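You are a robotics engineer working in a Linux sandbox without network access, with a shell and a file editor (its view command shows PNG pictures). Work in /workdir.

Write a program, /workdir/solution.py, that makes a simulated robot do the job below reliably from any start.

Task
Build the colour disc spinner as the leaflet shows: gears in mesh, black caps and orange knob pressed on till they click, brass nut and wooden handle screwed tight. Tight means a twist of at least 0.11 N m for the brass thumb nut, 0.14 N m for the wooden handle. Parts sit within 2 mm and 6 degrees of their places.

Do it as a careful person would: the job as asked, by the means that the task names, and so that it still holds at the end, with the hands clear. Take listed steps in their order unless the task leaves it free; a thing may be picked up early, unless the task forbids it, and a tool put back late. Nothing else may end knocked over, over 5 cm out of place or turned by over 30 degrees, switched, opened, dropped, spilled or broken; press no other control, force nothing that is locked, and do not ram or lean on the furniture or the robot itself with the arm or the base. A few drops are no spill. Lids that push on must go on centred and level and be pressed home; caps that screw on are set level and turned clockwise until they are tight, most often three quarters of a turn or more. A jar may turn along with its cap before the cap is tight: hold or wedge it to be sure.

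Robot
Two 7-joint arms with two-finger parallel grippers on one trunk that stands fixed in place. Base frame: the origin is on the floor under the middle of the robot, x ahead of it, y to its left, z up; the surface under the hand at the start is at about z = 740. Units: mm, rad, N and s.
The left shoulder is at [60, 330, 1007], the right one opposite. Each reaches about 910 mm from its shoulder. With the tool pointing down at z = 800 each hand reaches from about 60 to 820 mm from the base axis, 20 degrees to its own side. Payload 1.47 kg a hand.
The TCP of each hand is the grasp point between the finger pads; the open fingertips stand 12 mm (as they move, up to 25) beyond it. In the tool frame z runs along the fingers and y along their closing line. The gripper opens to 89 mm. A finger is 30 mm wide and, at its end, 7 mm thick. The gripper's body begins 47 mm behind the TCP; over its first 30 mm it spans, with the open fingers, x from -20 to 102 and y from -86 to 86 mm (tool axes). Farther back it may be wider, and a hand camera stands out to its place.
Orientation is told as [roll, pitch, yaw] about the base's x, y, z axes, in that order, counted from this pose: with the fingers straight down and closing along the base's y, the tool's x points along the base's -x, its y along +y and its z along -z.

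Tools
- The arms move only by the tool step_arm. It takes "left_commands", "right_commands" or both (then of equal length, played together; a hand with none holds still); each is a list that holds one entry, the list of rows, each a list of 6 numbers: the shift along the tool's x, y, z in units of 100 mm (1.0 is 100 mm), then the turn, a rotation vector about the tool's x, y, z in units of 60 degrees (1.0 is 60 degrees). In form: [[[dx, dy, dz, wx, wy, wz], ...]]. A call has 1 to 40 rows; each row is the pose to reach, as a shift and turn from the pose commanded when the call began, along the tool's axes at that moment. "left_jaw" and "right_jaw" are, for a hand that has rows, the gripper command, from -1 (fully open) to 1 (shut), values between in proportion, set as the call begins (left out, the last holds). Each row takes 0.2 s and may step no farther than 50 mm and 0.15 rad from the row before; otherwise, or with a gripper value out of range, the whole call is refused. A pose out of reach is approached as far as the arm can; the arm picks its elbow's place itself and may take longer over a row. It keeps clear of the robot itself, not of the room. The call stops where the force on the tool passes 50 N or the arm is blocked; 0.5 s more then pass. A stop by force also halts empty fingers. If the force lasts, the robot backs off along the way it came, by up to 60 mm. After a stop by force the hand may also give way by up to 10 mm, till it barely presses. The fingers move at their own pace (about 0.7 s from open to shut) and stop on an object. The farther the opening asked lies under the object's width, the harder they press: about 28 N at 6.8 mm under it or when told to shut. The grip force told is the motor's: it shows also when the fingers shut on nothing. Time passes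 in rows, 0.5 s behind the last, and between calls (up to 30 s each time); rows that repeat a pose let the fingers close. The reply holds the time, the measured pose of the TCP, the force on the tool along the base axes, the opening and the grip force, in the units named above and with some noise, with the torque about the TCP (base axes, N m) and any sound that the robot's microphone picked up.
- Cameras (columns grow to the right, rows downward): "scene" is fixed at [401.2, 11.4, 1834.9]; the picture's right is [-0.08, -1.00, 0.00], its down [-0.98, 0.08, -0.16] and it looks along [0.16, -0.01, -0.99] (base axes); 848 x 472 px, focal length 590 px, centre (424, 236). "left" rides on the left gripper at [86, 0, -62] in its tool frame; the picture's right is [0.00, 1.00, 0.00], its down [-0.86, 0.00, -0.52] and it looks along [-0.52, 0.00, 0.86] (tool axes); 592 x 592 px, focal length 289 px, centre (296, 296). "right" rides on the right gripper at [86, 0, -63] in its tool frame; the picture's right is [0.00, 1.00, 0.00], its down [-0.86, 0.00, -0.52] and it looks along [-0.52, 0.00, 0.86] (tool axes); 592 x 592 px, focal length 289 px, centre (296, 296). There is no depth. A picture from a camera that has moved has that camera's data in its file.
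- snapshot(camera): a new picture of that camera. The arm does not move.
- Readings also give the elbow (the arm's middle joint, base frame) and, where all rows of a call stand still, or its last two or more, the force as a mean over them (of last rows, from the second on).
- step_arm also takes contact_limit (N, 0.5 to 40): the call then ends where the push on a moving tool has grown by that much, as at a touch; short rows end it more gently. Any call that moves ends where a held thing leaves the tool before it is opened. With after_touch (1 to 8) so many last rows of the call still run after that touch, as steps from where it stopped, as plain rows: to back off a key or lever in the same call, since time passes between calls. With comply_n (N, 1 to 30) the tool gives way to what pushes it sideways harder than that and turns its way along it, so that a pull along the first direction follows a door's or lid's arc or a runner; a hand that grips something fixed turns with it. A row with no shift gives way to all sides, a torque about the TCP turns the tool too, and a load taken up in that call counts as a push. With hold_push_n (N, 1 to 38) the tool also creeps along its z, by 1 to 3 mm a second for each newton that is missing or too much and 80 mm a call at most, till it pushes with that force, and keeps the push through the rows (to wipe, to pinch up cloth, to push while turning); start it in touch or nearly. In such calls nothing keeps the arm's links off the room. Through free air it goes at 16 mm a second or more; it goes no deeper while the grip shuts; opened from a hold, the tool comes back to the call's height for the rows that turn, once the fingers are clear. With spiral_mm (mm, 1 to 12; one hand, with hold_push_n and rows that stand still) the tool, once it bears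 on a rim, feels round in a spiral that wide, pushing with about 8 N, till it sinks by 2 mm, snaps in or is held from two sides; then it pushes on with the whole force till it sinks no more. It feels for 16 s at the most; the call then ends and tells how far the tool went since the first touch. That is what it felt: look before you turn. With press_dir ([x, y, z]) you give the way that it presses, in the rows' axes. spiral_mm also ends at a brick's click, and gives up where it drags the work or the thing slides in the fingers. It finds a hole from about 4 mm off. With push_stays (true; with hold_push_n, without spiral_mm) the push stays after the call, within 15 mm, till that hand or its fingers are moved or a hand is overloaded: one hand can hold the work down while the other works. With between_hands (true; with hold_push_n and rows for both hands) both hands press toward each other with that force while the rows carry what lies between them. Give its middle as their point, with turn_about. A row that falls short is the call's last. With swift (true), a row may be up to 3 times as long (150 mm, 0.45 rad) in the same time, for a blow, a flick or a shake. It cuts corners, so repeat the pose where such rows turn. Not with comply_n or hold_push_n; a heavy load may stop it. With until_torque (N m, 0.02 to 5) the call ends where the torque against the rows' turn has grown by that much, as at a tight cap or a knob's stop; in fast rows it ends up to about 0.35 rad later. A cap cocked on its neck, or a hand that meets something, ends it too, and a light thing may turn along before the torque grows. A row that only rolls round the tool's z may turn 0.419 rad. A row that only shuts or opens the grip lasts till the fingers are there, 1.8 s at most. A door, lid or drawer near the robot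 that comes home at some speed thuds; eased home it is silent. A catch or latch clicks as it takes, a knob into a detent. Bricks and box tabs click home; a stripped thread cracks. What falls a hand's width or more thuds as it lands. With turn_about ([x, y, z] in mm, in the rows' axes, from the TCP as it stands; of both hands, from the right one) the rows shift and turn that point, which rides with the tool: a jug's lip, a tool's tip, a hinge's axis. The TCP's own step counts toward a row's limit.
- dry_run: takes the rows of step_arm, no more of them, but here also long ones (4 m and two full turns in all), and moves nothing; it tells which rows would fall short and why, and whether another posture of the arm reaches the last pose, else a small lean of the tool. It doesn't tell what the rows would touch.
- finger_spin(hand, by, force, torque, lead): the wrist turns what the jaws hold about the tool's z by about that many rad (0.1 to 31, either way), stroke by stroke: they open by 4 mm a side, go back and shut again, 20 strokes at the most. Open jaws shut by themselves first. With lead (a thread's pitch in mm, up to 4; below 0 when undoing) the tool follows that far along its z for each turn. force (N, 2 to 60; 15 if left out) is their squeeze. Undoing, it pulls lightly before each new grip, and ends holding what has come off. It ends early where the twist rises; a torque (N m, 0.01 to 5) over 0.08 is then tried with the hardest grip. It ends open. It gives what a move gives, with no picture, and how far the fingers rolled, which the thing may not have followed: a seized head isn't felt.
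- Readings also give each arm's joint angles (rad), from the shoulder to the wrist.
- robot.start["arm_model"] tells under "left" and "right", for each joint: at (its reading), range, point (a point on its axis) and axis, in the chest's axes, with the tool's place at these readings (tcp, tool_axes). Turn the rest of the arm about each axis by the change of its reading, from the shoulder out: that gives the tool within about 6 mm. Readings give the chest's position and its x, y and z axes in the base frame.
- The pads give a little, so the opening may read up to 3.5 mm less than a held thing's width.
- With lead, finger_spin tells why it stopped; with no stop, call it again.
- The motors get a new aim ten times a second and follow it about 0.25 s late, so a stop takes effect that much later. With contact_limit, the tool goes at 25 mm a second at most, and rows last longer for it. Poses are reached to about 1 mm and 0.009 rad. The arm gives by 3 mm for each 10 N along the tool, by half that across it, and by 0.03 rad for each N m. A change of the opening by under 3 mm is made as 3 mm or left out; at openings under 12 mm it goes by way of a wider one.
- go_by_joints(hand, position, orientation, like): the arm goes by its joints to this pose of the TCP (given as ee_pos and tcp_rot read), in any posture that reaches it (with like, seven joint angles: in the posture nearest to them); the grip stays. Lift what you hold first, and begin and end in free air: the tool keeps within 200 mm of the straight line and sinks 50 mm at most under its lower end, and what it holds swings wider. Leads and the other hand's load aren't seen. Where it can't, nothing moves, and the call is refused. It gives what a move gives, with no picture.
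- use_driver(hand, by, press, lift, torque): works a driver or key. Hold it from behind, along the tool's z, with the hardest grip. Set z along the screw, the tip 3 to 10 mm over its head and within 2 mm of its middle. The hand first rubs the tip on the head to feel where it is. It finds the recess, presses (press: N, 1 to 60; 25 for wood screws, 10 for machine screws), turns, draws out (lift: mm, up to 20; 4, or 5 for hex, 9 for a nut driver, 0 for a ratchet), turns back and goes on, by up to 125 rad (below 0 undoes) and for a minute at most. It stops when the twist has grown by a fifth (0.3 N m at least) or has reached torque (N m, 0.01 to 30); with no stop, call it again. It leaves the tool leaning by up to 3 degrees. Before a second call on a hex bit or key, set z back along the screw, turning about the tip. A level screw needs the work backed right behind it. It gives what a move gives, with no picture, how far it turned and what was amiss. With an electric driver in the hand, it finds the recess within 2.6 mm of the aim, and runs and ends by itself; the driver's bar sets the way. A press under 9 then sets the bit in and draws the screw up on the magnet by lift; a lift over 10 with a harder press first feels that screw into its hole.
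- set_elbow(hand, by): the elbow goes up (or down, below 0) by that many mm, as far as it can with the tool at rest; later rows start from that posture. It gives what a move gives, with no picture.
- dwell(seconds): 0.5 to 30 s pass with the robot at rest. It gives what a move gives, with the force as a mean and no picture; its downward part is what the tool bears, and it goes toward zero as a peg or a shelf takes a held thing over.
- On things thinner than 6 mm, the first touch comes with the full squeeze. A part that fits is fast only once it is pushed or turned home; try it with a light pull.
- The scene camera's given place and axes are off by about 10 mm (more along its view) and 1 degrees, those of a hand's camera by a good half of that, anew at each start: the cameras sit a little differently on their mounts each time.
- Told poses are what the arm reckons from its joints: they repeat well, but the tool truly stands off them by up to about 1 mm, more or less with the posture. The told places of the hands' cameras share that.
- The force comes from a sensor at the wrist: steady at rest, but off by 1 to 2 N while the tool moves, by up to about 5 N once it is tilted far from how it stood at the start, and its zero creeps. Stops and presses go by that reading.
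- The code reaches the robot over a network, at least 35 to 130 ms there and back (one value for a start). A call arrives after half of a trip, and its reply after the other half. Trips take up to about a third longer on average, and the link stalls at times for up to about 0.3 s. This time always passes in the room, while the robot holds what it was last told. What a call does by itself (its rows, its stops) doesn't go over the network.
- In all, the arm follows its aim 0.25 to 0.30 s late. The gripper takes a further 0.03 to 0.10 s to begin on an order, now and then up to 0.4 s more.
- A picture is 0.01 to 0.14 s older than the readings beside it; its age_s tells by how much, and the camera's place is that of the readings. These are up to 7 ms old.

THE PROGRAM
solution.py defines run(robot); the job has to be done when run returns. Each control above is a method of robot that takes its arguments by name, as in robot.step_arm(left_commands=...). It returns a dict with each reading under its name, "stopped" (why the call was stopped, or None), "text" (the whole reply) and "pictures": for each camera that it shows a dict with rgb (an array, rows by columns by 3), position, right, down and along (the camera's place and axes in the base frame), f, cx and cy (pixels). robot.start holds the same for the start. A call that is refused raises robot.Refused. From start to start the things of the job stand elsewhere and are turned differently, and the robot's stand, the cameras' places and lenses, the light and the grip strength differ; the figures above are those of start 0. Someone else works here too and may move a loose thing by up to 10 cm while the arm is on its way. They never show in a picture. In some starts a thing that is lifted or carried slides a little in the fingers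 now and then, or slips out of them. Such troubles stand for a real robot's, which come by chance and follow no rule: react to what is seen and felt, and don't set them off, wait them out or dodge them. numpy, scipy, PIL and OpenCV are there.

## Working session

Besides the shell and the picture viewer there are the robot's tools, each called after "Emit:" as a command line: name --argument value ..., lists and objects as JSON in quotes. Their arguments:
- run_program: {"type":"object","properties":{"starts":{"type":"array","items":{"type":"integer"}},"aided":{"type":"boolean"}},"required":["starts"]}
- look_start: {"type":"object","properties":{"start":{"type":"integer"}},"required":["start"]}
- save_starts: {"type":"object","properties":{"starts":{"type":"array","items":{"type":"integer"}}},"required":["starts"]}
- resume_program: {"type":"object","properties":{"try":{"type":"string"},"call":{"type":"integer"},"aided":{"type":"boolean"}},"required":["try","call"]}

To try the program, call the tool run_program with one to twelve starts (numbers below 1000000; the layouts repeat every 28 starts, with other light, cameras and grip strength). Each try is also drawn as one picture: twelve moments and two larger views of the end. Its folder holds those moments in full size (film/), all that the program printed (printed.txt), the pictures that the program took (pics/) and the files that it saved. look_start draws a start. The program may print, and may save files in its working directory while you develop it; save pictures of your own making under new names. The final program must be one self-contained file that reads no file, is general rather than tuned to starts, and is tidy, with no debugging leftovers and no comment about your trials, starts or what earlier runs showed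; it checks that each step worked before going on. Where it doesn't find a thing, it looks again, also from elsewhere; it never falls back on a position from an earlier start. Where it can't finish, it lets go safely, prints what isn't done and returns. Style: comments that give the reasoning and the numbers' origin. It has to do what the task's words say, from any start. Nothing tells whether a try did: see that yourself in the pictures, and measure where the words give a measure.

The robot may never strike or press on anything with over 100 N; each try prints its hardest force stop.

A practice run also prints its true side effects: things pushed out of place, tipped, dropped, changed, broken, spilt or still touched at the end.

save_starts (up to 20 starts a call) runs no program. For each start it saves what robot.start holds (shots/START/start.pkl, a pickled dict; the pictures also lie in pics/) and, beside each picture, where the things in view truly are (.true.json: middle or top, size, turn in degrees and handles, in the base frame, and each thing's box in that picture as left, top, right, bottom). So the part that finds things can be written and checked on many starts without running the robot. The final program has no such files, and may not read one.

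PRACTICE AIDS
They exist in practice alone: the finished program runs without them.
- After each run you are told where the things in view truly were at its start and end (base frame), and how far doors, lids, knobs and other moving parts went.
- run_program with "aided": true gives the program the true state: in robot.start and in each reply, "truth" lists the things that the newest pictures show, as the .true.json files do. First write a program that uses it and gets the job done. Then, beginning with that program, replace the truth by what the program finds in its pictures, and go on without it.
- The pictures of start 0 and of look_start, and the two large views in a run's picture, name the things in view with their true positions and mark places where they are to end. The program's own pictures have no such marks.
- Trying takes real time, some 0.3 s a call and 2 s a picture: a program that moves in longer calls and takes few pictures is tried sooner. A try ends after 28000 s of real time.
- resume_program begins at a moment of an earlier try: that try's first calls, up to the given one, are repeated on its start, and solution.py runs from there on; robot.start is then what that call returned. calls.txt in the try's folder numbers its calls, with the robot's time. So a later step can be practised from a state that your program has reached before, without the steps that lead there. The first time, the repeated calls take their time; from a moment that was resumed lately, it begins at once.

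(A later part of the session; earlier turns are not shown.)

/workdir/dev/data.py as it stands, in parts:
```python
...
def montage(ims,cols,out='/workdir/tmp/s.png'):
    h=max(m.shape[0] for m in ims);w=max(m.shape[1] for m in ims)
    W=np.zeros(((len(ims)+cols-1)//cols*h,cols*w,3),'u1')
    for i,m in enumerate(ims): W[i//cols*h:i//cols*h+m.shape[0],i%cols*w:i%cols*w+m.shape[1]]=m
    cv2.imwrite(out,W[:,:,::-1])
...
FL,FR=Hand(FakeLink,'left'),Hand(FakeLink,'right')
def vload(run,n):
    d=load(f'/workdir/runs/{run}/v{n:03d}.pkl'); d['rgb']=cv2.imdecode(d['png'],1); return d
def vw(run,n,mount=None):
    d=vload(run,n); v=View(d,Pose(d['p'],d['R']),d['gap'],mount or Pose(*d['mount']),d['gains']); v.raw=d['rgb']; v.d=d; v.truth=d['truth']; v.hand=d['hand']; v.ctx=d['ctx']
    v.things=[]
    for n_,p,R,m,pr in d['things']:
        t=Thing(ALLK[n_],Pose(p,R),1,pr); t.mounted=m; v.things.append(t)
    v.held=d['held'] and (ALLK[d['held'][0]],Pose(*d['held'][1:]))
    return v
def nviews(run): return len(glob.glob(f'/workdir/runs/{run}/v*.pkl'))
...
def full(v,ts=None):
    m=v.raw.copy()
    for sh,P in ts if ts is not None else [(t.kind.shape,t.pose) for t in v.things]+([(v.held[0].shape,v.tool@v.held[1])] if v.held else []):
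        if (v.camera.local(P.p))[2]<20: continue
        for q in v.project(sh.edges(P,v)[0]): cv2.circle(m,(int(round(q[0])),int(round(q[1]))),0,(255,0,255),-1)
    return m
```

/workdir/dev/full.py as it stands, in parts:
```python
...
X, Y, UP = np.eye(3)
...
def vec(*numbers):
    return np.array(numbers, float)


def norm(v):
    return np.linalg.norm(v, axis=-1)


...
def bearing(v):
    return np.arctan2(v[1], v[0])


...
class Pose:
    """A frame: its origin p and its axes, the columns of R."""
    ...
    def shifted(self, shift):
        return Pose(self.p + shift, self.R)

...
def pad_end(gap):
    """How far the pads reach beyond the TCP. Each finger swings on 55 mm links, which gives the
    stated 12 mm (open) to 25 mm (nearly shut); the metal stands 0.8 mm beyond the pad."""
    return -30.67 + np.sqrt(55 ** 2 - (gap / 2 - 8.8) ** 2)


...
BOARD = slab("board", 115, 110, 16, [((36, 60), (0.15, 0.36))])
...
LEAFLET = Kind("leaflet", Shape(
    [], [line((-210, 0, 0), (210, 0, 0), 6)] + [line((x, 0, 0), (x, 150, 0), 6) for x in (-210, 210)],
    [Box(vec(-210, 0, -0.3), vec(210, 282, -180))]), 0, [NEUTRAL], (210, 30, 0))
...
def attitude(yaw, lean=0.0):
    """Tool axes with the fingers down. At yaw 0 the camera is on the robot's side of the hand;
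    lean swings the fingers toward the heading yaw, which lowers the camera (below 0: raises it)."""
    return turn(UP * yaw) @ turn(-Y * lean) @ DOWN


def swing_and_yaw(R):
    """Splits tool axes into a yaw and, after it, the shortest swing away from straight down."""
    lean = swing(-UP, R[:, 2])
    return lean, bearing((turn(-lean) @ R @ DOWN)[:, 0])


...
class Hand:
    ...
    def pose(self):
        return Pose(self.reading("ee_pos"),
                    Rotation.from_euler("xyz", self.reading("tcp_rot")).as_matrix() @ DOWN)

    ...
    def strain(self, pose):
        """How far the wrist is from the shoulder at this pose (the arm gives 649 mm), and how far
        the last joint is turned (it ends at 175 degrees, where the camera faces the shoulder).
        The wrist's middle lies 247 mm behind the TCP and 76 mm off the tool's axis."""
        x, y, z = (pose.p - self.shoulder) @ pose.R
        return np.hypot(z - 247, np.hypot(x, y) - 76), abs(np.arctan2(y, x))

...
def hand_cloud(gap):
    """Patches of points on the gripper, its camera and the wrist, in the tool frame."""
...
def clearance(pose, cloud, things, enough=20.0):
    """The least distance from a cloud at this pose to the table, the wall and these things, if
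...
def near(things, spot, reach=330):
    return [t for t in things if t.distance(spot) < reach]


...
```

```bash
cd /workdir && cat src/50_hand.py src/55_room.py src/60_grasp.py; cat dev/debug.py
```

```text
# ---------------------------------------------------------------------------------------------
# Moving a hand
# ---------------------------------------------------------------------------------------------

class Trouble(Exception):
    """A step did not work out; the message says what was seen or felt."""


class NoWay(Trouble):
    """The hand can't get to a pose; it has not moved toward it."""


def attitude(yaw, lean=0.0):
    """Tool axes with the fingers down. At yaw 0 the camera is on the robot's side of the hand;
    lean swings the fingers toward the heading yaw, which lowers the camera (below 0: raises it)."""
    return turn(UP * yaw) @ turn(-Y * lean) @ DOWN


def swing_and_yaw(R):
    """Splits tool axes into a yaw and, after it, the shortest swing away from straight down."""
    lean = swing(-UP, R[:, 2])
    return lean, bearing((turn(-lean) @ R @ DOWN)[:, 0])


class Link:
    """The robot, and its newest readings."""

    def __init__(self, robot):
        self.robot, self.readings, self.clicks = robot, robot.start, 0

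    def call(self, name, **arguments):
        try:
            reply = getattr(self.robot, name)(**arguments)
        except self.robot.Refused as refusal:
            raise Trouble(f"{name} was refused: {refusal}") from refusal
        if "left_ee_pos" in reply:
            self.readings = reply
        self.clicks += sum("snap" in line or "click" in line
                          for line in reply["text"].splitlines() if line.startswith("heard"))
        return reply


class Hand:
    def __init__(self, link, name):
        self.link, self.name, self.side = link, name, 1 if name == "left" else -1
        self.shoulder = vec(60, 330 * self.side, 1007)
        self.mount, self.gains = MOUNT, 1.0
        self.part, self.hold = None, None             # what it carries, and how
        # Rows count from the commanded pose, and the arm settles some 0.3 mm off that, anew at
        # each move. So the commanded pose is tracked (aim), and readings only nudge it.
        self.aim, self.doubt = self.pose, 1.0

    def reading(self, key):
        return np.array(self.link.readings[f"{self.name}_{key}"], float)

    @property
    def pose(self):
        return Pose(self.reading("ee_pos"),
                    Rotation.from_euler("xyz", self.reading("tcp_rot")).as_matrix() @ DOWN)

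    @property
    def gap(self):
        return float(self.reading("finger_gap"))

    @property
    def force(self):
        return self.reading("contact_force")

    @property
    def lost_it(self):
        """The pads give by up to 3.5 mm; fingers that have shut farther are empty."""
        return self.gap < self.hold.width - 5

    def rows(self, poses):
        R = self.aim.R
        return {f"{self.name}_commands": [[
            np.r_[self.aim.local(q.p) / 100, turn_vector(R.T @ q.R) / (60 * DEG)].tolist()
            for q in poses]]}

    def play(self, poses, gap=None, **options):
        """One step_arm call through these poses. Gives why it was stopped, or None."""
        if gap is not None:
            options[f"{self.name}_jaw"] = float(np.clip(1 - 2 * gap / WIDE, -1, 1))
        stopped = self.link.call("step_arm", **self.rows(poses), **options)["stopped"]
        goal, reached = poses[-1], self.pose
        off, askew = reached.p - goal.p, turn_vector(reached.R @ goal.R.T)
        if stopped or "hold_push_n" in options:
            self.aim, self.doubt = reached, 1.0
        elif "out of reach" in self.link.readings["text"] and (norm(off) > 2 or norm(askew) > DEG):
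            self.aim, self.doubt, stopped = reached, 1.0, "out of reach"
        elif norm(goal.p - self.aim.p) > 1:
            self.doubt += (norm(goal.p - self.aim.p) / 150) ** 2 + 0.02
            gain = self.doubt / (self.doubt + 1)
            self.aim, self.doubt = goal.shifted(gain * off).turned(gain * askew), gain
        else:
            self.aim = goal
        return stopped

    def azimuth(self, p):
        return bearing(p - self.shoulder)

    def strain(self, pose):
        """How far the wrist is from the shoulder at this pose (the arm gives 649 mm), and how far
        the last joint is turned (it ends at 175 degrees, where the camera faces the shoulder).
        The wrist's middle lies 247 mm behind the TCP and 76 mm off the tool's axis."""
        x, y, z = (pose.p - self.shoulder) @ pose.R
        return np.hypot(z - 247, np.hypot(x, y) - 76), abs(np.arctan2(y, x))

    def reaches(self, pose):
        """The elbow's place shifts the last joint by up to 20 degrees, less with the arm stretched."""
        stretch, roll = self.strain(pose)
        return stretch < 641 and roll < (165 if stretch > 600 else 155) * DEG

    def path(self, start, goal, step=48.0, wrist=None):
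        """Poses on the straight line. The last joint can't pass the yaw at which the camera faces
        the shoulder, so given that joint's angle at the start (wrist), the yaw goes the way round
        that stays within its range; otherwise it goes the shorter way."""
        (lean0, yaw0), (lean1, yaw1) = swing_and_yaw(start.R), swing_and_yaw(goal.R)
        if wrist is None:
            yaw1 = yaw0 + wrap(yaw1 - yaw0)
        else:
            near = self.azimuth(start.p) + np.pi + self.side * wrist
            middle = self.azimuth(goal.p) + np.pi
            yaw0, yaw1 = near + wrap(yaw0 - near), middle + wrap(yaw1 - middle)
        count = int(np.ceil(max(norm(goal.p - start.p) / step, 1,
                                np.hypot(yaw1 - yaw0, norm(lean1 - lean0)) / 0.1,)))
        return [Pose(start.p + (goal.p - start.p) * t,
                     turn(lean0 + (lean1 - lean0) * t) @ attitude(yaw0 + (yaw1 - yaw0) * t))
                for t in np.arange(1, count + 1) / count]

    def follow(self, poses, gap=None, **options):
        """Plays a path of any length, in calls that each turn by less than half a turn."""
        while poses:
            count = 1
            while (count < min(len(poses), 40)
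                   and norm(turn_vector(self.aim.R.T @ poses[count].R)) < 2.6):
                count += 1
            stopped = self.play(poses[:count], gap, **options)
            if stopped:
                return stopped
            poses = poses[count:]
        return None

    def move(self, goal, gap=None, step=48.0, **options):
        return self.follow(self.path(self.aim, goal, step), gap, **options)

    def shift(self, by, gap=None, step=48.0, **options):
        return self.move(self.aim.shifted(by), gap, step, **options)

    def set_gap(self, gap):
        self.play([self.aim], gap)

    def shoot(self):
        picture = self.link.call("snapshot", camera=self.name)["pictures"][self.name]
        return picture, self.pose, self.gap

    def look(self):
        return View(*self.shoot(), self.mount, self.gains)

    def use(self, control, **arguments):
        """A control that moves the arm by itself. Gives why it stopped."""
        stopped = self.link.call(control, hand=self.name, **arguments)["stopped"]
        self.aim, self.doubt = self.pose, 1.0
        return stopped or ""

    @property
    def twist(self):
        """The upper arm's turn: 0 when the elbow is straight over the line from the shoulder to
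        the wrist. It creeps from move to move, till the elbow would hang out toward the wall."""
        return abs(self.reading("joint angles")[2])

    def untwist(self):
        """Puts the elbow back up, with the fingers down and in free air."""
        q, azimuth = self.reading("joint angles"), self.azimuth(self.pose.p)
        roll = wrap(swing_and_yaw(self.pose.R)[1] - azimuth - np.pi)
        like = [-self.side * azimuth, 1.9 - q[3], 0, q[3], 0, np.pi - 1.9, self.side * roll]
        with suppress(Trouble):                       # if it is refused, nothing has moved
            self.use("go_by_joints", position=self.pose.p.tolist(), like=np.float64(like).tolist(),
                     orientation=self.reading("tcp_rot").tolist())


# ---------------------------------------------------------------------------------------------
# Keeping clear of things
# ---------------------------------------------------------------------------------------------

WALL = -690.0                    # the wall at the table's right end can be as near as y = -700


def skin(low, high, spacing):
    """Points all over a box's faces."""
    ticks = [np.linspace(a, b, int(np.ceil((b - a) / spacing)) + 1) for a, b in zip(low, high)]
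    points = np.stack(np.meshgrid(*ticks), -1).reshape(-1, 3)
    return points[((points == low) | (points == high)).any(1)]


@cache
def hand_cloud(gap):
    """Patches of points on the gripper, its camera and the wrist, in the tool frame."""
    boxes = gripper_boxes(gap)
    cloud = [skin(low, high, 4 if high[2] > -10 else 7 if low[2] > -60 else 12)
             for low, high in zip(boxes.low, boxes.high)]
    return cloud + [skin(vec(38, -25, -115), vec(106, 25, -47), 10),
                    skin(vec(-48, -48, -300), vec(48, 48, -160), 16)]


def part_cloud(kind, grip):
    """The same for a part that is held at the pose grip in the tool frame."""
    if kind is BASE:
        return [grip @ skin(vec(x, -60, 0), vec(x + 58, 60, PLATE), 10) for x in range(-145, 145, 58)]
    return [grip @ kind.shape.hull]


def clearance(pose, cloud, things, enough=20.0):
    """The least distance from a cloud at this pose to the table, the wall and these things, if
    it is under enough."""
    patches = [pose @ points for points in cloud]
    low, high = np.array([p.min(0) for p in patches]), np.array([p.max(0) for p in patches])
    least = min(enough, low[:, 2].min() - TABLE, low[:, 1].min() - WALL)
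    for thing in things:
        for i in np.flatnonzero(thing.distance((low + high) / 2) - norm(high - low) / 2 < least):
            least = min(least, thing.distance(patches[i]).min())
    return least


def near(things, spot, reach=330):
    return [t for t in things if t.distance(spot) < reach]


def lowest(pose, cloud):
    """How high the lowest point of a cloud at this pose is over the table."""
    return min((pose @ points)[:, 2].min() for points in cloud) - TABLE


def route(hand, goal, cloud, things, floor):
    """A path through free air: straight if that is clear, else up, over and down, as low as may
    be, and drawing back from the leaflet to turn. A long way is flown at least floor mm over the
    table. None if there is no path."""
    start, wrist = hand.aim, hand.reading("joint angles")[6]
    margin = min(clearance(p, cloud, things, 13) for p in (start, goal)) - 1
    way = flat(goal.p - start.p)
    up, over = (p.shifted(UP * max(floor - lowest(p, cloud), 0) * (norm(way) > 80))
                for p in (start, goal))
    # Where the hand begins and ends its turn, counted from these two poses.
    detours = [(0 * X, 0 * X), (way, 0 * X), (0 * X, -way)]
    detours += [(-a * back * X, -b * back * X)
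                for back in (70, 150) for a, b in ((1, 0), (0, 1), (1, 1))]
    for rise in (0, 25, 55, 100, 160, 230):
        level = min(up.p[2], over.p[2]) + rise
        for detour in detours:
            first, last = (Pose(at_height(p.p + by, max(p.p[2], level)), p.R)
                           for p, by in zip((up, over), detour))
            stops = [start, up, first, last, over, goal]
            legs = [(a, b, wrist if a is first else None) for a, b in zip(stops, stops[1:])
                    if a is first or norm(a.p - b.p) > 1]
            fine = [p for a, b, w in legs for p in hand.path(a, b, 15, w)]
            if (all(hand.strain(p)[0] < max(644, hand.strain(start)[0] + 1) for p in fine) and all(
                    clearance(p, cloud, near(things, p.p), margin) >= margin for p in fine)):
                # The arm lags by a row and would cut corners, so it rests for a row at each.
                return [p for a, b, w in legs
                        for p in hand.path(a, b, 30 if w is None else 48, w) + [b]]
    return None


# ---------------------------------------------------------------------------------------------
# Choosing how to take a part
# ---------------------------------------------------------------------------------------------

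STEEPEST = -70 * DEG             # at a lean beyond this the gripper's body nears the table


class Hold:
    """How a part sits between the pads, and what can be done with it so.
    grip: the part's pose in the tool frame. lean: the hand's lean to set it down at; None if it
    can go straight onto the base. cost: 10 for each time it is still to be set down, and less
    than that for a poor hold."""

    def __init__(self, grip, width, lean, cost):
        self.grip, self.width, self.lean, self.cost = grip, width, lean, cost
        self.tries = 0

    def give_up(self):
        """The part is to be set down on the table, upright unless it was to be turned anyway."""
        if self.lean is None:
            self.lean = np.clip(-np.arctan2(self.grip.axis[0], -self.grip.axis[2]), STEEPEST, 35 * DEG)


def set_down(kind, grip, width, slant):
    """The lean at which to set down a part whose top points slant away from the tool's back,
    toward the camera, and how often it is then to be set down in all. None if no lean will do."""
    topples = np.arctan2(kind.footprint[1], kind.height / 2)        # the tilt at which it falls over
    lying = kind.tilts[1] * DEG if len(kind.tilts) > 1 else np.nan
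    for tilt, times in ((0, 1), (lying, 2), (-lying, 2), (np.pi, 3)):
        lean = np.clip(wrap(tilt - slant), STEEPEST, 35 * DEG)
        # Let go within 0.4 of that tilt, it rocks onto its face and stays.
        if abs(wrap(tilt - slant - lean)) < 0.4 * (np.pi / 2 - topples if times == 2 else topples):
            up = attitude(0, lean)[2]
            if (fingertips(width) @ up).min() > (grip @ kind.shape.hull @ up).min() + 1:
                return lean, times
    return None


def fingertips(gap):
    return np.array([(x, s * (gap / 2 + y), pad_end(gap) + 0.8)
                     for x in (-16, 0, 16) for y in (0, 7.5) for s in (1, -1)])


def on_pad(points, width):
    """How far points lie within the pad's outline, whose corners are cut off."""
    x, depth = np.abs(points[..., 0]), pad_end(width) - points[..., 2]
    return np.minimum(np.minimum(15 - x, depth), (depth + 12 - x) / np.sqrt(2))


PAD_PLACES = [(x, depth) for x in (0, -4, 4, -8, 8, -11, 11, -13.5, 13.5)
              for depth in (0.5, 1.5, 2.5, 3.5, 5, 6.5, 8, 10, 12)]


@cache
def side_holds(kind, degrees):
    """Holds on a part's round side, with its axis at this slant in the plane of the pads."""
    slant, width, holds = degrees * DEG, kind.grip_width, []
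    R = turn(-Y * slant) @ DOWN
    length = min(kind.grip_to - kind.grip_from, 24)
    for middle in np.unique(np.linspace(kind.grip_from + length / 2, kind.grip_to - length / 2, 3)):
        for x, depth in PAD_PLACES:
            grip = Pose(vec(x, 0, pad_end(width) - depth) - R[:, 2] * middle, R)
            within = on_pad(grip @ (np.arange(kind.grip_from + 0.5, kind.grip_to)[:, None] * UP), width)
            contact = np.clip(within / 4, 0, 1).sum()       # mm of line; its outer 4 mm count less
            if contact < 3 or within.max() < 2.4:
                continue
            cost = 20 / min(contact, 20) + abs(x) / 10 + 2 * (middle < kind.height / 3)
            # A part that is screwed on has to lie on the tool's axis.
            if (degrees == 0 and middle - depth - 0.8 > kind.grip_from + 1.5
                    and abs(x) <= (0 if kind in (HANDLE, NUT) else 8)):
                holds.append(Hold(grip, width, None, cost + abs(x) / 4 - middle / 30))
            elif way := set_down(kind, grip, width, slant):
                holds.append(Hold(grip, width, way[0], cost + 10 * way[1] + 8 * abs(wrap(
                    slant + way[0], np.pi / 2))))
    return holds


def end_holds(kind, lean):
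    """Holds on a lying part's two ends."""
    R, holds = turn(-X * np.pi / 2), []
    for x, depth in PAD_PLACES:
        middle = vec(x, 0, pad_end(kind.height) - depth)
        within, up = on_pad(middle, kind.height), attitude(0, lean)[2]
        if within > 1 and (fingertips(kind.height) @ up).min() > middle @ up - kind.grip_width / 2 + 1:
            holds.append(Hold(Pose(middle - R @ kind.middle, R), kind.height, lean, 22 + 6 / min(within, 6)))
    return holds


def ways_to_take(part):
    """(tool pose, hold) for all the ways in which the hand could come at a part from above."""
    kind, poses = part.kind, [part.pose]
    if kind in (WHITE, GREY):                               # either end may go first
        poses.append(part.pose.turned(np.pi * part.pose.R[:, 0], part.middle))
    for pose in poses:
        standing = abs(pose.axis[2]) > 0.9
        level = unit(np.cross(pose.axis, X if standing else UP))
        spins = range(0, 360, 15) if standing else [s + r for s in (0, 180) for r in range(-30, 31, 15)]
        for spin in spins:
            closing = turn(pose.axis * spin * DEG) @ level
            frame = Pose(pose.p, np.c_[np.cross(closing, pose.axis), closing, pose.axis])
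            for degrees in range(-175, 181, 5):
                R = frame.R @ DOWN @ turn(Y * degrees * DEG)
                if R[2, 2] < -np.cos(56 * DEG):
                    yield from ((Pose(frame.p - R @ h.grip.p, R), h) for h in side_holds(kind, degrees))
    if not kind.period and abs(part.pose.axis[2]) < 0.75:
        for pose in (part.pose, part.pose.turned(np.pi * part.pose.R[:, 0], part.middle)):
            down = unit(pose.axis[2] * pose.axis - UP)
            for lean in np.arange(-45, 31, 15) * DEG:
                R = np.c_[np.cross(pose.axis, down), pose.axis, down] @ turn(Y * -lean)
                yield from ((Pose(pose.p - R @ h.grip.p, R), h) for h in end_holds(kind, lean))


def retreat(pose):
    """The way up that runs between the pads."""
    closing = pose.R[:, 1]
    return unit(UP - closing * closing[2])


def repeats(pose, failed):
    """How many of the failed tool poses lie within 40 mm and 22 degrees of this one."""
    return sum(norm(p.p - pose.p) < 40 and np.trace(p.R.T @ pose.R) > 2.85 for p in failed)


def choose_grasp(hand, part, things, failed=()):
    """The best (tool pose, hold, opening) to take a part with, or None. failed: tool poses that
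    did not work."""
    ways = list(ways_to_take(part))
    close, around = near(things, part.middle, 70), near(things, part.middle)
    tips = np.array([pose @ fingertips(hold.width + 6) for pose, hold in ways])
    free = np.min([tips[..., 2] - TABLE] + [t.distance(tips) for t in close], (0, 2)) > 0.6
    ranked = []
    for pose, hold in (way for way, ok in zip(ways, free) if ok):
        cost = hold.cost + 4 * angle_between(pose.axis, -UP) ** 2 + 6 * abs(pose.R[2, 1])
        cost += 8 * repeats(pose, failed)
        ranked.append((cost, pose, hold))
    best, least = None, np.inf
    for cost, pose, hold in sorted(ranked, key=lambda r: r[0]):
        if cost > least:
            break
        back = retreat(pose)
        if not (hand.reaches(pose) and hand.reaches(pose.shifted(45 * back))
                and clearance(pose, hand_cloud(hold.width + 2), around, 1) > 0.6):
            continue
        for gap in (min(hold.width + extra, WIDE) for extra in (14, 10, 6)):
            # Heights are well known, so the fingers may come near what is below them.
            room = clearance(pose, hand_cloud(gap), around, 1)
            if room > 0.6:
                room = min(clearance(pose.shifted(d * back), hand_cloud(gap), around, 5)
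                           for d in (4.5, 15, 30, 45))
            total = cost + 0.4 * (5 - room) ** 2 + max(hand.strain(pose)[1] - 120 * DEG, 0)
            if room > 1.2 and total < least:
                best, least = (pose, hold, gap), total
    return best


# ======== DEV ONLY ========
import pickle, time as _time, traceback
np.set_printoptions(precision=2, suppress=True, linewidth=200)
_D = dict(n=0, calls=0, job=None, log=open('log.txt', 'w'), ctx='')
def _log(*a):
    j = _D['job']; print(f"[{j.link.readings['time'] if j else 0:6.1f} #{_D['calls']}]", *a, file=_D['log'], flush=True)
_call = Link.call
def call(self, name, **a):
    _D['calls'] += 1
    r = _call(self, name, **a)
    h = a.get('hand') or a.get('camera') or ('left' if 'left_commands' in a else 'right')
    if name == 'snapshot':
        _D['truth'] = r.get('truth'); return r
    s = r.get('stopped') or ''
    notes = [l[:160] for l in r['text'].split('\n') if not l.startswith(('left_', 'right_', 'chest', 'time')) and 'joints allow' not in l and 'stops so far' not in l and l != s and not l.startswith('stopped')]
    opts = {k: v for k, v in a.items() if 'commands' not in k and 'jaw' not in k and k != 'hand'}
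    _log('     ', name[:4], h[0], len(a[h + '_commands'][0]) if name == 'step_arm' else '', opts or '', np.array(r[h + '_ee_pos']), np.round(np.array(r[h + '_tcp_rot']) / DEG, 1), 'gap', r[h + '_finger_gap'], 'F', np.array(r[h + '_contact_force']), 'q', np.round(r[h + '_joint angles'], 1), 'E', np.round(r[h + '_elbow'][1:]), 'TOUCH' if 'changed by as much' in s else s[:200], notes or '')
    return r
Link.call = call
def _dump(things): return [(t.kind.name, t.pose.p, t.pose.R, t.mounted, t.propped) for t in things]
_shoot = Hand.shoot
def shoot(self):
    pic, pose, gap = _shoot(self); j = _D['job']; n = _D['n']; _D['n'] += 1
    d = {k: pic[k] for k in ('f', 'cx', 'cy')}
    d.update(png=cv2.imencode('.png', pic['rgb'])[1], p=pose.p, R=pose.R, gap=gap, hand=self.name, truth=_D.get('truth'), mount=(self.mount.p, self.mount.R), gains=self.gains, ctx=_D['ctx'], things=_dump(j.things), held=self.part and (self.part.kind.name, self.hold.grip.p, self.hold.grip.R), call=_D['calls'])
    pickle.dump(d, open(f'v{n:03d}.pkl', 'wb')); _log('      view', n, _D['ctx'])
    return pic, pose, gap
Hand.shoot = shoot
def _true(t):
    key = {'short white spacer': 'white', 'tall grey spacer': 'grey', 'black cap': 'cap', 'orange knob': 'knob', 'brass nut': 'nut', 'wooden handle': 'handle', 'base': 'spinner base'}.get(t.kind.name, t.kind.name)
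    ts = [q for q in _D.get('truth') or [] if key in q['name']]
    if not ts: return ''
    q = min(ts, key=lambda q: norm(t.middle - q['centre']))
    return f"| true d={t.middle - q['centre']} tilt {q['tilt']} yaw {q['yaw']} foot {q['foot_top_z'][0]}"
def _desc(t): return f"{t.kind.name} {t.middle} tilt {t.pose.tilt / DEG:.0f} az {bearing(t.pose.axis) / DEG:.0f} yaw {t.pose.yaw / DEG:.1f} s={t.score:.2f}{' propped' * t.propped}"
def _wrap(cls, name, before=None, after=None):
    f = getattr(cls, name)
    def g(self, *a, **k):
        old = _D['ctx']; _D['ctx'] = name if name not in ('advance', 'attempt') else old
        if before: _log(name, before(self, *a, **k))
        t = _time.process_time()
        try: r = f(self, *a, **k)
        except Trouble as e:
            _log('  !!', name, e); raise
        finally: _D['ctx'] = old
        if after: _log('  ->', name, after(self, r, *a, **k), f'cpu {_time.process_time() - t:.1f}')
        return r
    setattr(cls, name, g)
_wrap(Job, 'attempt', lambda s, n, a: '=========== ' + n)
_wrap(Bench, 'survey', lambda s, *a: '', lambda s, r, *a: ''.join('\n        ' + _desc(t) for t in s.things) + ''.join(f'\n        mount {h.name} {h.mount.p - MOUNT.p} {turn_vector(h.mount.R @ MOUNT.R.T) / DEG}' for h in s.hands))
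_wrap(Bench, 'inspect', lambda s, h, p: _desc(p), lambda s, r, h, p: _desc(p) + _true(p))
_wrap(Job, 'take_base', lambda s: '')
_wrap(Job, 'carry_base', lambda s: '', lambda s, r: _desc(s.base) + _true(s.base))
_wrap(Job, 'take', lambda s, h, p, T, o, g: f"{h.name} {T.p} off-vertical {angle_between(T.axis, -UP) / DEG:.0f} grip {o.grip.p} slant {o.grip.axis} lean {o.lean and round(o.lean / DEG)} cost {o.cost:.1f} gap {g}")
_wrap(Job, 'stage', lambda s, h, **k: k)
_wrap(Job, 'make_room', lambda s, p: _desc(p))
_wrap(Job, 'push_away', lambda s, h, t, p: _desc(t))
_wrap(Job, 'aim_at', lambda s, h, x, y: f'yaw {y / DEG:.0f} grip {h.hold.grip.p} {h.hold.grip.axis[:2] / DEG} {h.hold.grip.yaw / DEG:.1f} pin {s.pin(x)}', lambda s, r, h, x, y: f'grip {h.hold.grip.p} {h.hold.grip.axis[:2] / DEG} {h.hold.grip.yaw / DEG:.1f} pin {s.pin(x)} base yaw {s.base.pose.yaw / DEG:.2f}' + _true(Thing(h.part.kind, h.pose @ h.hold.grip)))
_wrap(Job, 'slide_on', lambda s, h, x, y, z, n: f'to {z:.1f}', lambda s, r, h, x, y, z, n: f'underside {(h.pose @ h.hold.grip).p} above {(h.pose @ h.hold.grip).p[2] - z:.1f}')
_wrap(Job, 'refit_mounted', None, lambda s, r, p, v, o, hs: f'{p.kind.name} d={r.pose.p - p.pose.p} yaw {p.pose.yaw / DEG:.1f}->{r.pose.yaw / DEG:.1f} s={r.score:.2f} ' + _true(p))
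_wrap(Job, 'confirm', lambda s, x, z: f'fast {s.placed[2]}')
_wrap(Job, 'take_off', lambda s, h, p, x, z: _desc(p))
_fit = fit
def fit(shape, pose, views, *a, **k):
    r = _fit(shape, pose, views, *a, **k)
    if isinstance(shape, Group): _log('      basefit', r.pose.p, f'{r.pose.yaw / DEG:.2f} s={r.score:.2f}')
    elif _D['ctx'] == 'aim_at' and 'pivot' in k: _log('      gripfit', (views[0].tool.inverse() @ r.pose).p, (views[0].tool.inverse() @ r.pose).axis[:2] / DEG, f's={r.score:.2f}')
    elif _D['ctx'] == 'take': _log('      hoverfit', r.pose.p - pose.p, f's={r.score:.2f} weakest {r.weakest:.2f}')
    return r
_init = Job.__init__
def init(self, robot): _init(self, robot); _D['job'] = self
Job.__init__ = init
_run = run
def run(robot):
    try: _run(robot)
    except Exception:
        _log(traceback.format_exc()); raise
    _log('end')
```

```bash
cd /workdir && W=170 dev/lg 021_start4 | head -150
```

```text
[   3.1 #2] attempt =========== base
[   3.1 #2] survey 
[  52.6 #45]   -> survey 
[  52.6 #45] carry_base 
[  52.6 #45] take_base 
[ 106.6 #58]   -> carry_base base [369.21   0.01 750.31] tilt 0 az 179 yaw 90.3 s=0.66| true d=[ -1.79   0.01 -42.69] tilt 0 yaw 90.0 foot 740.0 cpu 0.4
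[ 106.6 #58] attempt =========== wooden handle on the stud
[ 106.6 #58] inspect wooden handle [ 802.59 -414.38  752.82] tilt 90 az 5 yaw -84.9 s=0.53
[ 122.7 #65]   -> inspect wooden handle [ 799.41 -415.28  752.98] tilt 90 az -175 yaw -87.1 s=0.54| true d=[-1.59 -0.28 -0.02] tilt 90 yaw -84.0 foot 735.0 cpu 2.2
[ 122.7 #65] make_room wooden handle [ 799.41 -415.28  752.98] tilt 90 az -175 yaw -87.1 s=0.54
[ 122.7 #65] push_away tray [ 684.17 -536.29  752.5 ] tilt 0 az 111 yaw -0.2 s=0.79
[ 145.0 #71] survey 
[ 176.2 #100]   -> survey 
[ 176.2 #100] inspect wooden handle [ 798.37 -415.33  752.78] tilt 90 az -175 yaw -77.6 s=0.60
[ 208.9 #105]   -> inspect wooden handle [ 799.3  -415.68  752.89] tilt 90 az -175 yaw -86.1 s=0.47| true d=[-1.7  -0.68 -0.11] tilt 90 yaw -84.0 foot 735.0 cpu 2.0
[ 208.9 #105] take right [ 811.55 -408.99  773.41] off-vertical 18 grip [20.57  0.   25.18] slant [-0.98  0.   -0.17] lean -10 cost 22.6 gap 40
[ 225.5 #112] stage {}
[ 236.5 #116] inspect wooden handle [ 370.1  -259.71  753.58] tilt 90 az -80 yaw -128.1 s=0.47
[ 245.6 #121]   -> inspect wooden handle [ 384.37 -257.59  753.29] tilt 90 az -80 yaw 10.2 s=0.47| true d=[-1.63 -0.59  0.29] tilt 90 yaw -170.0 foot 735.0 cpu 0.5
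[ 245.6 #121] take right [ 385.02 -261.23  771.3 ] off-vertical 20 grip [-32.51   0.    31.  ] slant [ 0.94  0.   -0.34] lean -70 cost 11.0 gap 40
[ 254.8 #127] stage {}
[ 269.0 #132] inspect wooden handle [ 370.18 -260.65  778.15] tilt 0 az -27 yaw -80.0 s=0.47
[ 277.6 #136]   -> inspect wooden handle [ 369.37 -260.1   777.96] tilt 0 az -31 yaw 0.0 s=0.43| true d=[-0.63 -0.1   0.96] tilt 0 yaw 57.0 foot 740.0 cpu 0.5
[ 277.6 #136] take right [ 369.43 -260.14  809.83] off-vertical 0 grip [ 0.    0.   69.37] slant [ 0.  0. -1.] lean None cost -0.9 gap 40
[ 295.9 #144] aim_at yaw 216 grip [-0.32  0.   68.84] [0. 0.] 180.0 pin [ 370.09 -122.21  774.91]
[ 300.3 #146]   -> aim_at grip [ 0.16  0.05 69.44] [-0.02 -0.  ] 180.0 pin [ 370.85 -123.6   774.76] base yaw 90.19| true d=[-0.65 -0.75 -0.44] tilt 0 yaw 123.0 foot 788.
[ 302.3 #148] slide_on to 762.0
[ 304.2 #149]   -> slide_on underside [ 369.87 -123.62  765.76] above 3.8 cpu 0.0
[ 376.3 #152] confirm fast True
[ 377.8 #154]   -> refit_mounted wooden handle d=[-0.04 -0.07  0.59] yaw -144.5->-144.5 s=0.61 | true d=[-0.09 -0.78 -0.82] tilt 0 yaw 126.0 foot 762.0 cpu 0.0
[ 377.8 #154] attempt =========== tall grey spacer on the first axle
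[ 377.8 #154] inspect tall grey spacer [667.47 180.73 765.7 ] tilt 0 az 152 yaw -0.1 s=0.58
[ 390.8 #159]   -> inspect tall grey spacer [669.19 180.4  766.19] tilt 0 az -121 yaw 0.0 s=0.55| true d=[0.19 0.4  0.19] tilt 0 yaw 45.0 foot 756.0 cpu 1.5
[ 390.8 #159] take left [669.19 180.39 784.01] off-vertical 0 grip [ 0.    0.   27.82] slant [ 0.  0. -1.] lean None cost 1.0 gap 34
[ 407.8 #166] aim_at yaw 132 grip [ 0.15  0.   27.91] [0. 0.] 180.0 pin [368.82 -36.79 812.18]
[ 412.1 #168]   -> aim_at grip [ 0.32 -0.   28.12] [-0.01  0.  ] 180.0 pin [368.85 -35.7  812.2 ] base yaw 89.70| true d=[-0.48  0.46 -0.32] tilt 0 yaw 117.0 foot 827.0 c
[ 414.1 #170] slide_on to 762.0
[ 435.9 #179]   !! slide_on it catches 11 mm over its place
[ 437.7 #180] aim_at yaw 156 grip [ 0.32 -0.   28.12] [-0.01  0.  ] 180.0 pin [368.85 -35.7  812.2 ]
[ 439.6 #182]   !! aim_at it has slid in the fingers
[ 440.9 #183] stage {}
[ 453.0 #187] inspect tall grey spacer [370.14 260.08 748.47] tilt 0 az 131 yaw 80.0 s=0.55
[ 459.9 #191]   -> inspect tall grey spacer [369.55 258.48 750.38] tilt 0 az 62 yaw 0.1 s=0.65| true d=[-0.45  0.48  0.38] tilt 0 yaw 80.0 foot 740.0 cpu 0.5
[ 459.9 #191] take left [369.61 258.59 768.19] off-vertical 0 grip [ 0.    0.   27.82] slant [ 0.  0. -1.] lean None cost 1.0 gap 34
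[ 475.9 #198] aim_at yaw 180 grip [-0.54  0.   27.72] [0. 0.] 180.0 pin [368.85 -35.7  812.2 ]
[ 482.9 #200]   -> aim_at grip [-0.3   0.01 28.02] [-0. -0.] -180.0 pin [368.13 -35.77 812.  ] base yaw 89.70| true d=[ 0.2  -0.1   0.18] tilt 0 yaw -160.0 foot 825.0 cpu
[ 484.9 #202] slide_on to 762.0
[ 490.1 #203]   -> slide_on underside [368.9  -35.99 762.18] above 0.2 cpu 0.0
[ 492.5 #205] confirm fast True
[ 494.0 #207]   -> refit_mounted tall grey spacer d=[0.   0.1  1.25] yaw 179.7->179.7 s=0.49 | true d=[-0.79 -0.15  0.02] tilt 0 yaw -160.0 foot 762.0 cpu 0.0
[ 494.0 #207] attempt =========== short white spacer on the middle axle
[ 494.0 #207] inspect short white spacer [625.77 265.42 760.6 ] tilt 0 az 76 yaw 0.0 s=0.52
[ 503.0 #211]   -> inspect short white spacer [627.14 265.13 761.46] tilt 0 az -173 yaw 0.0 s=0.45| true d=[0.14 0.13 0.46] tilt 0 yaw -135.0 foot 756.0 cpu 0.5
[ 503.0 #211] take left [627.12 265.13 783.28] off-vertical 0 grip [ 0.    0.   26.82] slant [ 0.  0. -1.] lean None cost 3.5 gap 34
[ 513.2 #217] aim_at yaw 108 grip [ 0.23  0.   26.44] [0. 0.] 180.0 pin [368.83  26.85 812.52]
[ 519.0 #219]   -> aim_at grip [ 0.4  -0.02 26.63] [-0.01 -0.  ] 180.0 pin [369.49  27.81 812.29] base yaw 89.48| true d=[ 0.21 -0.13  0.28] tilt 0 yaw 153.0 foot 827.0 c
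[ 521.0 #221] slide_on to 762.0
[ 533.0 #226]   -> slide_on underside [369.71  27.82 762.37] above 0.4 cpu 0.0
[ 535.3 #228] confirm fast True
[ 536.3 #230]   -> refit_mounted short white spacer d=[0.13 0.06 0.34] yaw 107.8->107.8 s=0.58 | true d=[ 0.19 -0.14 -0.12] tilt 0 yaw 152.0 foot 762.0 cpu 0.0
[ 536.3 #230] attempt =========== short white spacer on the long axle
[ 536.3 #230] inspect short white spacer [781.73 309.36 749.43] tilt 90 az -22 yaw 67.7 s=0.63
[ 548.6 #235]   -> inspect short white spacer [783.41 309.23 750.15] tilt 90 az -19 yaw 71.4 s=0.57| true d=[-0.59  0.23  0.15] tilt 90 yaw 71.0 foot 737.0 cpu 1.4
[ 548.6 #235] make_room short white spacer [783.41 309.23 750.15] tilt 90 az -19 yaw 71.4 s=0.57
[ 548.6 #235] push_away board [664.53 287.85 748.  ] tilt 0 az 172 yaw -88.2 s=0.70
[ 548.6 #235]   !! push_away the left hand finds no free way to [793. 272. 816.]
[ 548.6 #235]   !! make_room the left hand finds no free way to [793. 272. 816.]
[ 552.7 #236] inspect short white spacer [783.41 309.23 750.15] tilt 90 az -19 yaw 71.4 s=0.57
[ 561.9 #241]   -> inspect short white spacer [783.42 309.25 750.08] tilt 90 az 161 yaw 70.7 s=0.57| true d=[-0.58  0.25  0.08] tilt 90 yaw 71.0 foot 737.0 cpu 1.5
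[ 561.9 #241] make_room short white spacer [783.42 309.25 750.08] tilt 90 az 161 yaw 70.7 s=0.57
[ 561.9 #241] push_away board [664.41 289.09 748.  ] tilt 0 az -180 yaw -88.1 s=0.70
[ 561.9 #241]   !! push_away the left hand finds no free way to [793. 273. 816.]
[ 561.9 #241]   !! make_room the left hand finds no free way to [793. 273. 816.]
[ 566.2 #242] inspect short white spacer [783.42 309.25 750.08] tilt 90 az 161 yaw 70.7 s=0.57
[ 575.4 #247]   -> inspect short white spacer [783.27 309.26 750.18] tilt 90 az -19 yaw 72.3 s=0.57| true d=[-0.73  0.26  0.18] tilt 90 yaw 71.0 foot 737.0 cpu 1.4
[ 575.4 #247] make_room short white spacer [783.27 309.26 750.18] tilt 90 az -19 yaw 72.3 s=0.57
[ 575.4 #247] push_away board [664.37 289.11 748.  ] tilt 0 az -175 yaw -88.1 s=0.70
[ 575.4 #247]   !! push_away the left hand finds no free way to [791. 343. 816.]
[ 575.4 #247]   !! make_room the left hand finds no free way to [791. 343. 816.]
[ 579.4 #248] inspect short white spacer [783.27 309.26 750.18] tilt 90 az -19 yaw 72.3 s=0.57
[ 588.7 #253]   -> inspect short white spacer [783.48 309.35 750.1 ] tilt 90 az -20 yaw 70.3 s=0.57| true d=[-0.52  0.35  0.1 ] tilt 90 yaw 71.0 foot 737.0 cpu 1.3
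[ 588.7 #253] make_room short white spacer [783.48 309.35 750.1 ] tilt 90 az -20 yaw 70.3 s=0.57
[ 588.7 #253] push_away board [664.45 289.21 748.  ] tilt 0 az -172 yaw -88.1 s=0.70
[ 588.7 #253]   !! push_away the left hand finds no free way to [791. 344. 816.]
[ 588.7 #253]   !! make_room the left hand finds no free way to [791. 344. 816.]
[ 592.8 #254] inspect short white spacer [783.48 309.35 750.1 ] tilt 90 az -20 yaw 70.3 s=0.57
[ 601.9 #259]   -> inspect short white spacer [783.23 309.46 750.08] tilt 90 az 160 yaw 69.3 s=0.56| true d=[-0.77  0.46  0.08] tilt 90 yaw 71.0 foot 737.0 cpu 1.3
[ 601.9 #259] make_room short white spacer [783.23 309.46 750.08] tilt 90 az 160 yaw 69.3 s=0.56
[ 601.9 #259] push_away board [664.22 289.28 748.  ] tilt 0 az -170 yaw -88.1 s=0.70
[ 601.9 #259]   !! push_away the left hand finds no free way to [793. 273. 816.]
[ 601.9 #259]   !! make_room the left hand finds no free way to [793. 273. 816.]
[ 605.6 #260] inspect short white spacer [783.23 309.46 750.08] tilt 90 az 160 yaw 69.3 s=0.56
[ 614.8 #265]   -> inspect short white spacer [783.58 309.38 750.09] tilt 90 az 160 yaw 69.2 s=0.56| true d=[-0.42  0.38  0.09] tilt 90 yaw 71.0 foot 737.0 cpu 1.4
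[ 614.8 #265] make_room short white spacer [783.58 309.38 750.09] tilt 90 az 160 yaw 69.2 s=0.56
[ 614.8 #265] push_away board [664.62 289.61 748.  ] tilt 0 az -169 yaw -88.1 s=0.70
[ 614.8 #265]   !! push_away the left hand finds no free way to [793. 274. 816.]
[ 614.8 #265]   !! make_room the left hand finds no free way to [793. 274. 816.]
[ 618.9 #266] inspect short white spacer [783.58 309.38 750.09] tilt 90 az 160 yaw 69.2 s=0.56
[ 628.2 #271]   -> inspect short white spacer [783.35 309.45 750.24] tilt 90 az 161 yaw 69.6 s=0.56| true d=[-0.65  0.45  0.24] tilt 90 yaw 71.0 foot 737.0 cpu 1.3
[ 628.2 #271] make_room short white spacer [783.35 309.45 750.24] tilt 90 az 161 yaw 69.6 s=0.56
[ 628.2 #271] push_away board [664.4  288.84 748.  ] tilt 0 az -168 yaw -88.0 s=0.70
[ 628.2 #271]   !! push_away the left hand finds no free way to [791. 343. 816.]
[ 628.2 #271]   !! make_room the left hand finds no free way to [791. 343. 816.]
[ 631.9 #272] inspect short white spacer [783.35 309.45 750.24] tilt 90 az 161 yaw 69.6 s=0.56
[ 641.0 #277]   -> inspect short white spacer [783.4  309.39 750.15] tilt 90 az 161 yaw 70.8 s=0.57| true d=[-0.6   0.39  0.15] tilt 90 yaw 71.0 foot 737.0 cpu 1.2
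[ 641.0 #277] make_room short white spacer [783.4  309.39 750.15] tilt 90 az 161 yaw 70.8 s=0.57
[ 641.0 #277] push_away board [664.42 288.8  748.  ] tilt 0 az -167 yaw -88.0 s=0.70
[ 641.0 #277]   !! push_away the left hand finds no free way to [791. 343. 816.]
[ 641.0 #277]   !! make_room the left hand finds no free way to [791. 343. 816.]
[ 644.9 #278] inspect short white spacer [783.4  309.39 750.15] tilt 90 az 161 yaw 70.8 s=0.57
[ 654.0 #283]   -> inspect short white spacer [783.22 309.49 750.04] tilt 90 az 160 yaw 69.9 s=0.57| true d=[-0.78  0.49  0.04] tilt 90 yaw 71.0 foot 737.0 cpu 1.3
[ 654.0 #283] make_room short white spacer [783.22 309.49 750.04] tilt 90 az 160 yaw 69.9 s=0.57
[ 654.0 #283] push_away board [664.25 289.29 748.  ] tilt 0 az -167 yaw -88.0 s=0.70
[ 654.0 #283]   !! push_away the left hand finds no free way to [793. 274. 816.]
[ 654.0 #283]   !! make_room the left hand finds no free way to [793. 274. 816.]
[ 657.7 #284] inspect short white spacer [783.22 309.49 750.04] tilt 90 az 160 yaw 69.9 s=0.57
[ 666.9 #289]   -> inspect short white spacer [783.4  309.34 750.17] tilt 90 az -20 yaw 71.3 s=0.56| true d=[-0.6   0.34  0.17] tilt 90 yaw 71.0 foot 737.0 cpu 1.3
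[ 666.9 #289] make_room short white spacer [783.4  309.34 750.17] tilt 90 az -20 yaw 71.3 s=0.56
[ 666.9 #289] push_away board [664.36 289.23 748.  ] tilt 0 az -167 yaw -88.1 s=0.70
[ 666.9 #289]   !! push_away the left hand finds no free way to [793. 273. 816.]
[ 666.9 #289]   !! make_room the left hand finds no free way to [793. 273. 816.]
[ 670.8 #290] inspect short white spacer [783.4  309.34 750.17] tilt 90 az -20 yaw 71.3 s=0.56
[ 680.0 #295]   -> inspect short white spacer [783.58 309.48 750.16] tilt 90 az -20 yaw 70.8 s=0.56| true d=[-0.42  0.48  0.16] tilt 90 yaw 71.0 foot 737.0 cpu 1.4
[ 680.0 #295] make_room short white spacer [783.58 309.48 750.16] tilt 90 az -20 yaw 70.8 s=0.56
[ 680.0 #295] push_away board [664.61 289.08 748.  ] tilt 0 az -167 yaw -88.1 s=0.70
[ 680.0 #295]   !! push_away the left hand finds no free way to [791. 343. 816.]
[ 680.0 #295]   !! make_room the left hand finds no free way to [791. 343. 816.]
[ 684.1 #296] inspect short white spacer [783.58 309.48 750.16] tilt 90 az -20 yaw 70.8 s=0.56
[ 693.2 #301]   -> inspect short white spacer [783.75 309.2  750.41] tilt 90 az 162 yaw 70.9 s=0.51| true d=[-0.25  0.2   0.41] tilt 90 yaw 71.0 foot 737.0 cpu 1.3
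[ 693.2 #301] take left [793.05 312.54 773.17] off-vertical 21 grip [-8.67  0.   22.11] slant [-0.97  0.   -0.26] lean -15 cost 27.8 gap 26
[ 702.2 #307] stage {}
[ 712.6 #311] inspect short white spacer [369.91 259.91 750.7 ] tilt 90 az 80 yaw -13.8 s=0.51
[ 722.0 #316]   -> inspect short white spacer [372.73 258.46 750.24] tilt 90 az 79 yaw -10.5 s=0.54| true d=[-0.27 -0.54  0.24] tilt 90 yaw -10.0 foot 737.0 cpu 0.5
[ 722.0 #316] take left [375.08 270.89 770.1 ] off-vertical 5 grip [-15.98   0.    21.25] slant [ 1.    0.   -0.09] lean -70 cost 16.4 gap 34
[ 741.1 #324] stage {}
[ 744.0 #325]   !! stage the left hand was stopped on its way: stopped in row 12 (left hand): the held thing left the tool; the commanded pose is now the measured one
[ 745.8 #326]   !! attempt short white spacer on the long axle could not be done
[ 749.3 #328] end
```

```bash
cd /workdir && cat > tmp/a.py <<'EOF'
from data import *
run='021_start4'
n=[i for i in range(nviews(run)) if vload(run,i)['call']<=235][-1]
v=vw(run,n); print(n,v.ctx,v.tool.p, swing_and_yaw(v.tool.R))
ts=v.things
for t in ts: print(t.kind.name,t.pose.p,t.mounted)
hand=FL; hand.aim=v.tool
slab=min([t for t in ts if t.kind is BOARD],key=lambda t:norm(t.pose.p-[664,288,740]))
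spot=vec(783.4,309.2,750.1)
local, halves = slab.pose.local(spot), slab.kind.footprint[:2]
i = np.argmax(np.abs(local[:2]) - halves)
out, along = slab.pose.R[:, i] * np.sign(local[i]), slab.pose.R[:, 1 - i]
edge = slab.pose.p + out * halves[i] + UP * (slab.kind.height - 9 + pad_end(0))
for aside in range(-80,81,20):
  for yaw in (0,np.pi):
    p=Pose(edge + out * 12 + along * aside, attitude(bearing(along) + yaw))
    print(aside,round(yaw,1),p.p,np.round(hand.strain(p),2),np.round(hand.strain(p.shifted(45*UP)),2),[ (t.kind.name,round(clearance(p,hand_cloud(0),[t],20),1),round(clearance(p.shifted(45*UP),hand_cloud(0),[t],20),1),round(clearance(p.shifted(45*UP),hand_cloud(89),[t],20),1)) for t in near(ts,edge,100) if t.kind is LEAFLET])
montage([full(v)],1)
EOF
dev/py tmp/a.py; grep -n "#32[3-6]\]" runs/021_start4/log.txt | cut -c1-330
```

```text
61 inspect [769.  314.  807.8] (array([ 0., -0.,  0.]), np.float64(-0.3839959999933333))
base [368.96  -0.14 739.88] False
board [ 679.32 -288.22  740.  ] False
board [664.2  287.53 740.  ] False
tray [ 683.07 -559.57  740.  ] False
leaflet [833.94  -0.31 740.  ] False
shirt [696.68 564.91 740.  ] False
red crank gear [684.3  389.56 755.31] False
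rainbow disc [ 729.07 -269.16  755.15] False
yellow double gear [751.63 218.39 755.2 ] False
green pinion [574.22 424.92 759.99] False
orange knob [ 620.54 -288.87  763.46] False
brass nut [ 531.47 -300.11  754.45] False
black cap [ 576.32 -234.31  755.77] False
black cap [ 557.82 -353.72  739.62] False
short white spacer [777.09 311.21 749.41] False
wooden handle [ 367.97 -122.13  761.88] True
tall grey spacer [368.68 -35.14 761.88] True
short white spacer [369.19  27.86 761.88] True
-80 0 [783.03 372.17 770.62] [648.35   1.55] [650.64   1.55] []
-80 3.1 [783.03 372.17 770.62] [648.35   1.59] [650.64   1.59] []
-60 0 [783.8  352.19 770.62] [648.23   1.58] [650.53   1.58] []
-60 3.1 [783.8  352.19 770.62] [648.23   1.56] [650.53   1.56] []
-40 0 [784.57 332.2  770.62] [648.66   1.61] [650.96   1.61] []
-40 3.1 [784.57 332.2  770.62] [648.66   1.54] [650.96   1.54] []
-20 0 [785.34 312.22 770.62] [649.65   1.63] [651.94   1.63] []
-20 3.1 [785.34 312.22 770.62] [649.65   1.51] [651.94   1.51] []
0 0 [786.11 292.23 770.62] [651.18   1.66] [653.47   1.66] []
0 3.1 [786.11 292.23 770.62] [651.18   1.48] [653.47   1.48] []
20 0 [786.88 272.25 770.62] [653.26   1.69] [655.54   1.69] []
20 3.1 [786.88 272.25 770.62] [653.26   1.45] [655.54   1.45] []
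40 0 [787.65 252.26 770.62] [655.88   1.72] [658.15   1.72] []
40 3.1 [787.65 252.26 770.62] [655.88   1.43] [658.15   1.43] []
60 0 [788.42 232.27 770.62] [659.04   1.74] [661.29   1.74] []
60 3.1 [788.42 232.27 770.62] [659.04   1.4 ] [661.29   1.4 ] []
80 0 [789.2  212.29 770.62] [662.72   1.77] [664.96   1.77] []
80 3.1 [789.2  212.29 770.62] [662.72   1.37] [664.96   1.37] []
515:[ 739.6 #323]       step l 1  [374.9 271.1 770.7] [   0.3   -4.8 -100.7] gap 19.9 F [0.2 0.  0.3] q [-0.4 -0.1  0.6  2.8  0.3  0.4  1.3] E [ 314. 1302.]  
516:[ 741.1 #324]       step l 5  [374.5 270.7 815.3] [   0.3   -4.8 -100.7] gap 19.9 F [0.1 0.2 0.1] q [-0.4 -0.2  0.6  2.8  0.4  0.6  1.2] E [ 293. 1302.]  
517:[ 741.1 #324] stage {}
518:[ 744.0 #325]       step l 27  [374.6 272.9 808.3] [  24.   -12.4 -164.1] gap 0.0 F [0.2 0.  0.1] q [-0.3 -0.1  0.2  2.7  0.7  0.8 -0.3] E [ 325. 1303.] stopped in row 12 (left hand): the held thing left the tool; the commanded pose is now the measured one 
519:[ 744.0 #325]   !! stage the left hand was stopped on its way: stopped in row 12 (left hand): the held thing left the tool; the commanded pose is now the measured one
520:[ 745.8 #326]       step l 6  [374.1 272.9 884.1] [  23.9  -12.4 -163.8] gap 0.0 F [ 0.3 -0.1 -0.1] q [-0.3 -0.3  0.2  2.6  0.6  1.  -0.2] E [ 308. 1302.]  
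521:[ 745.8 #326]   !! attempt short white spacer on the long axle could not be done
```

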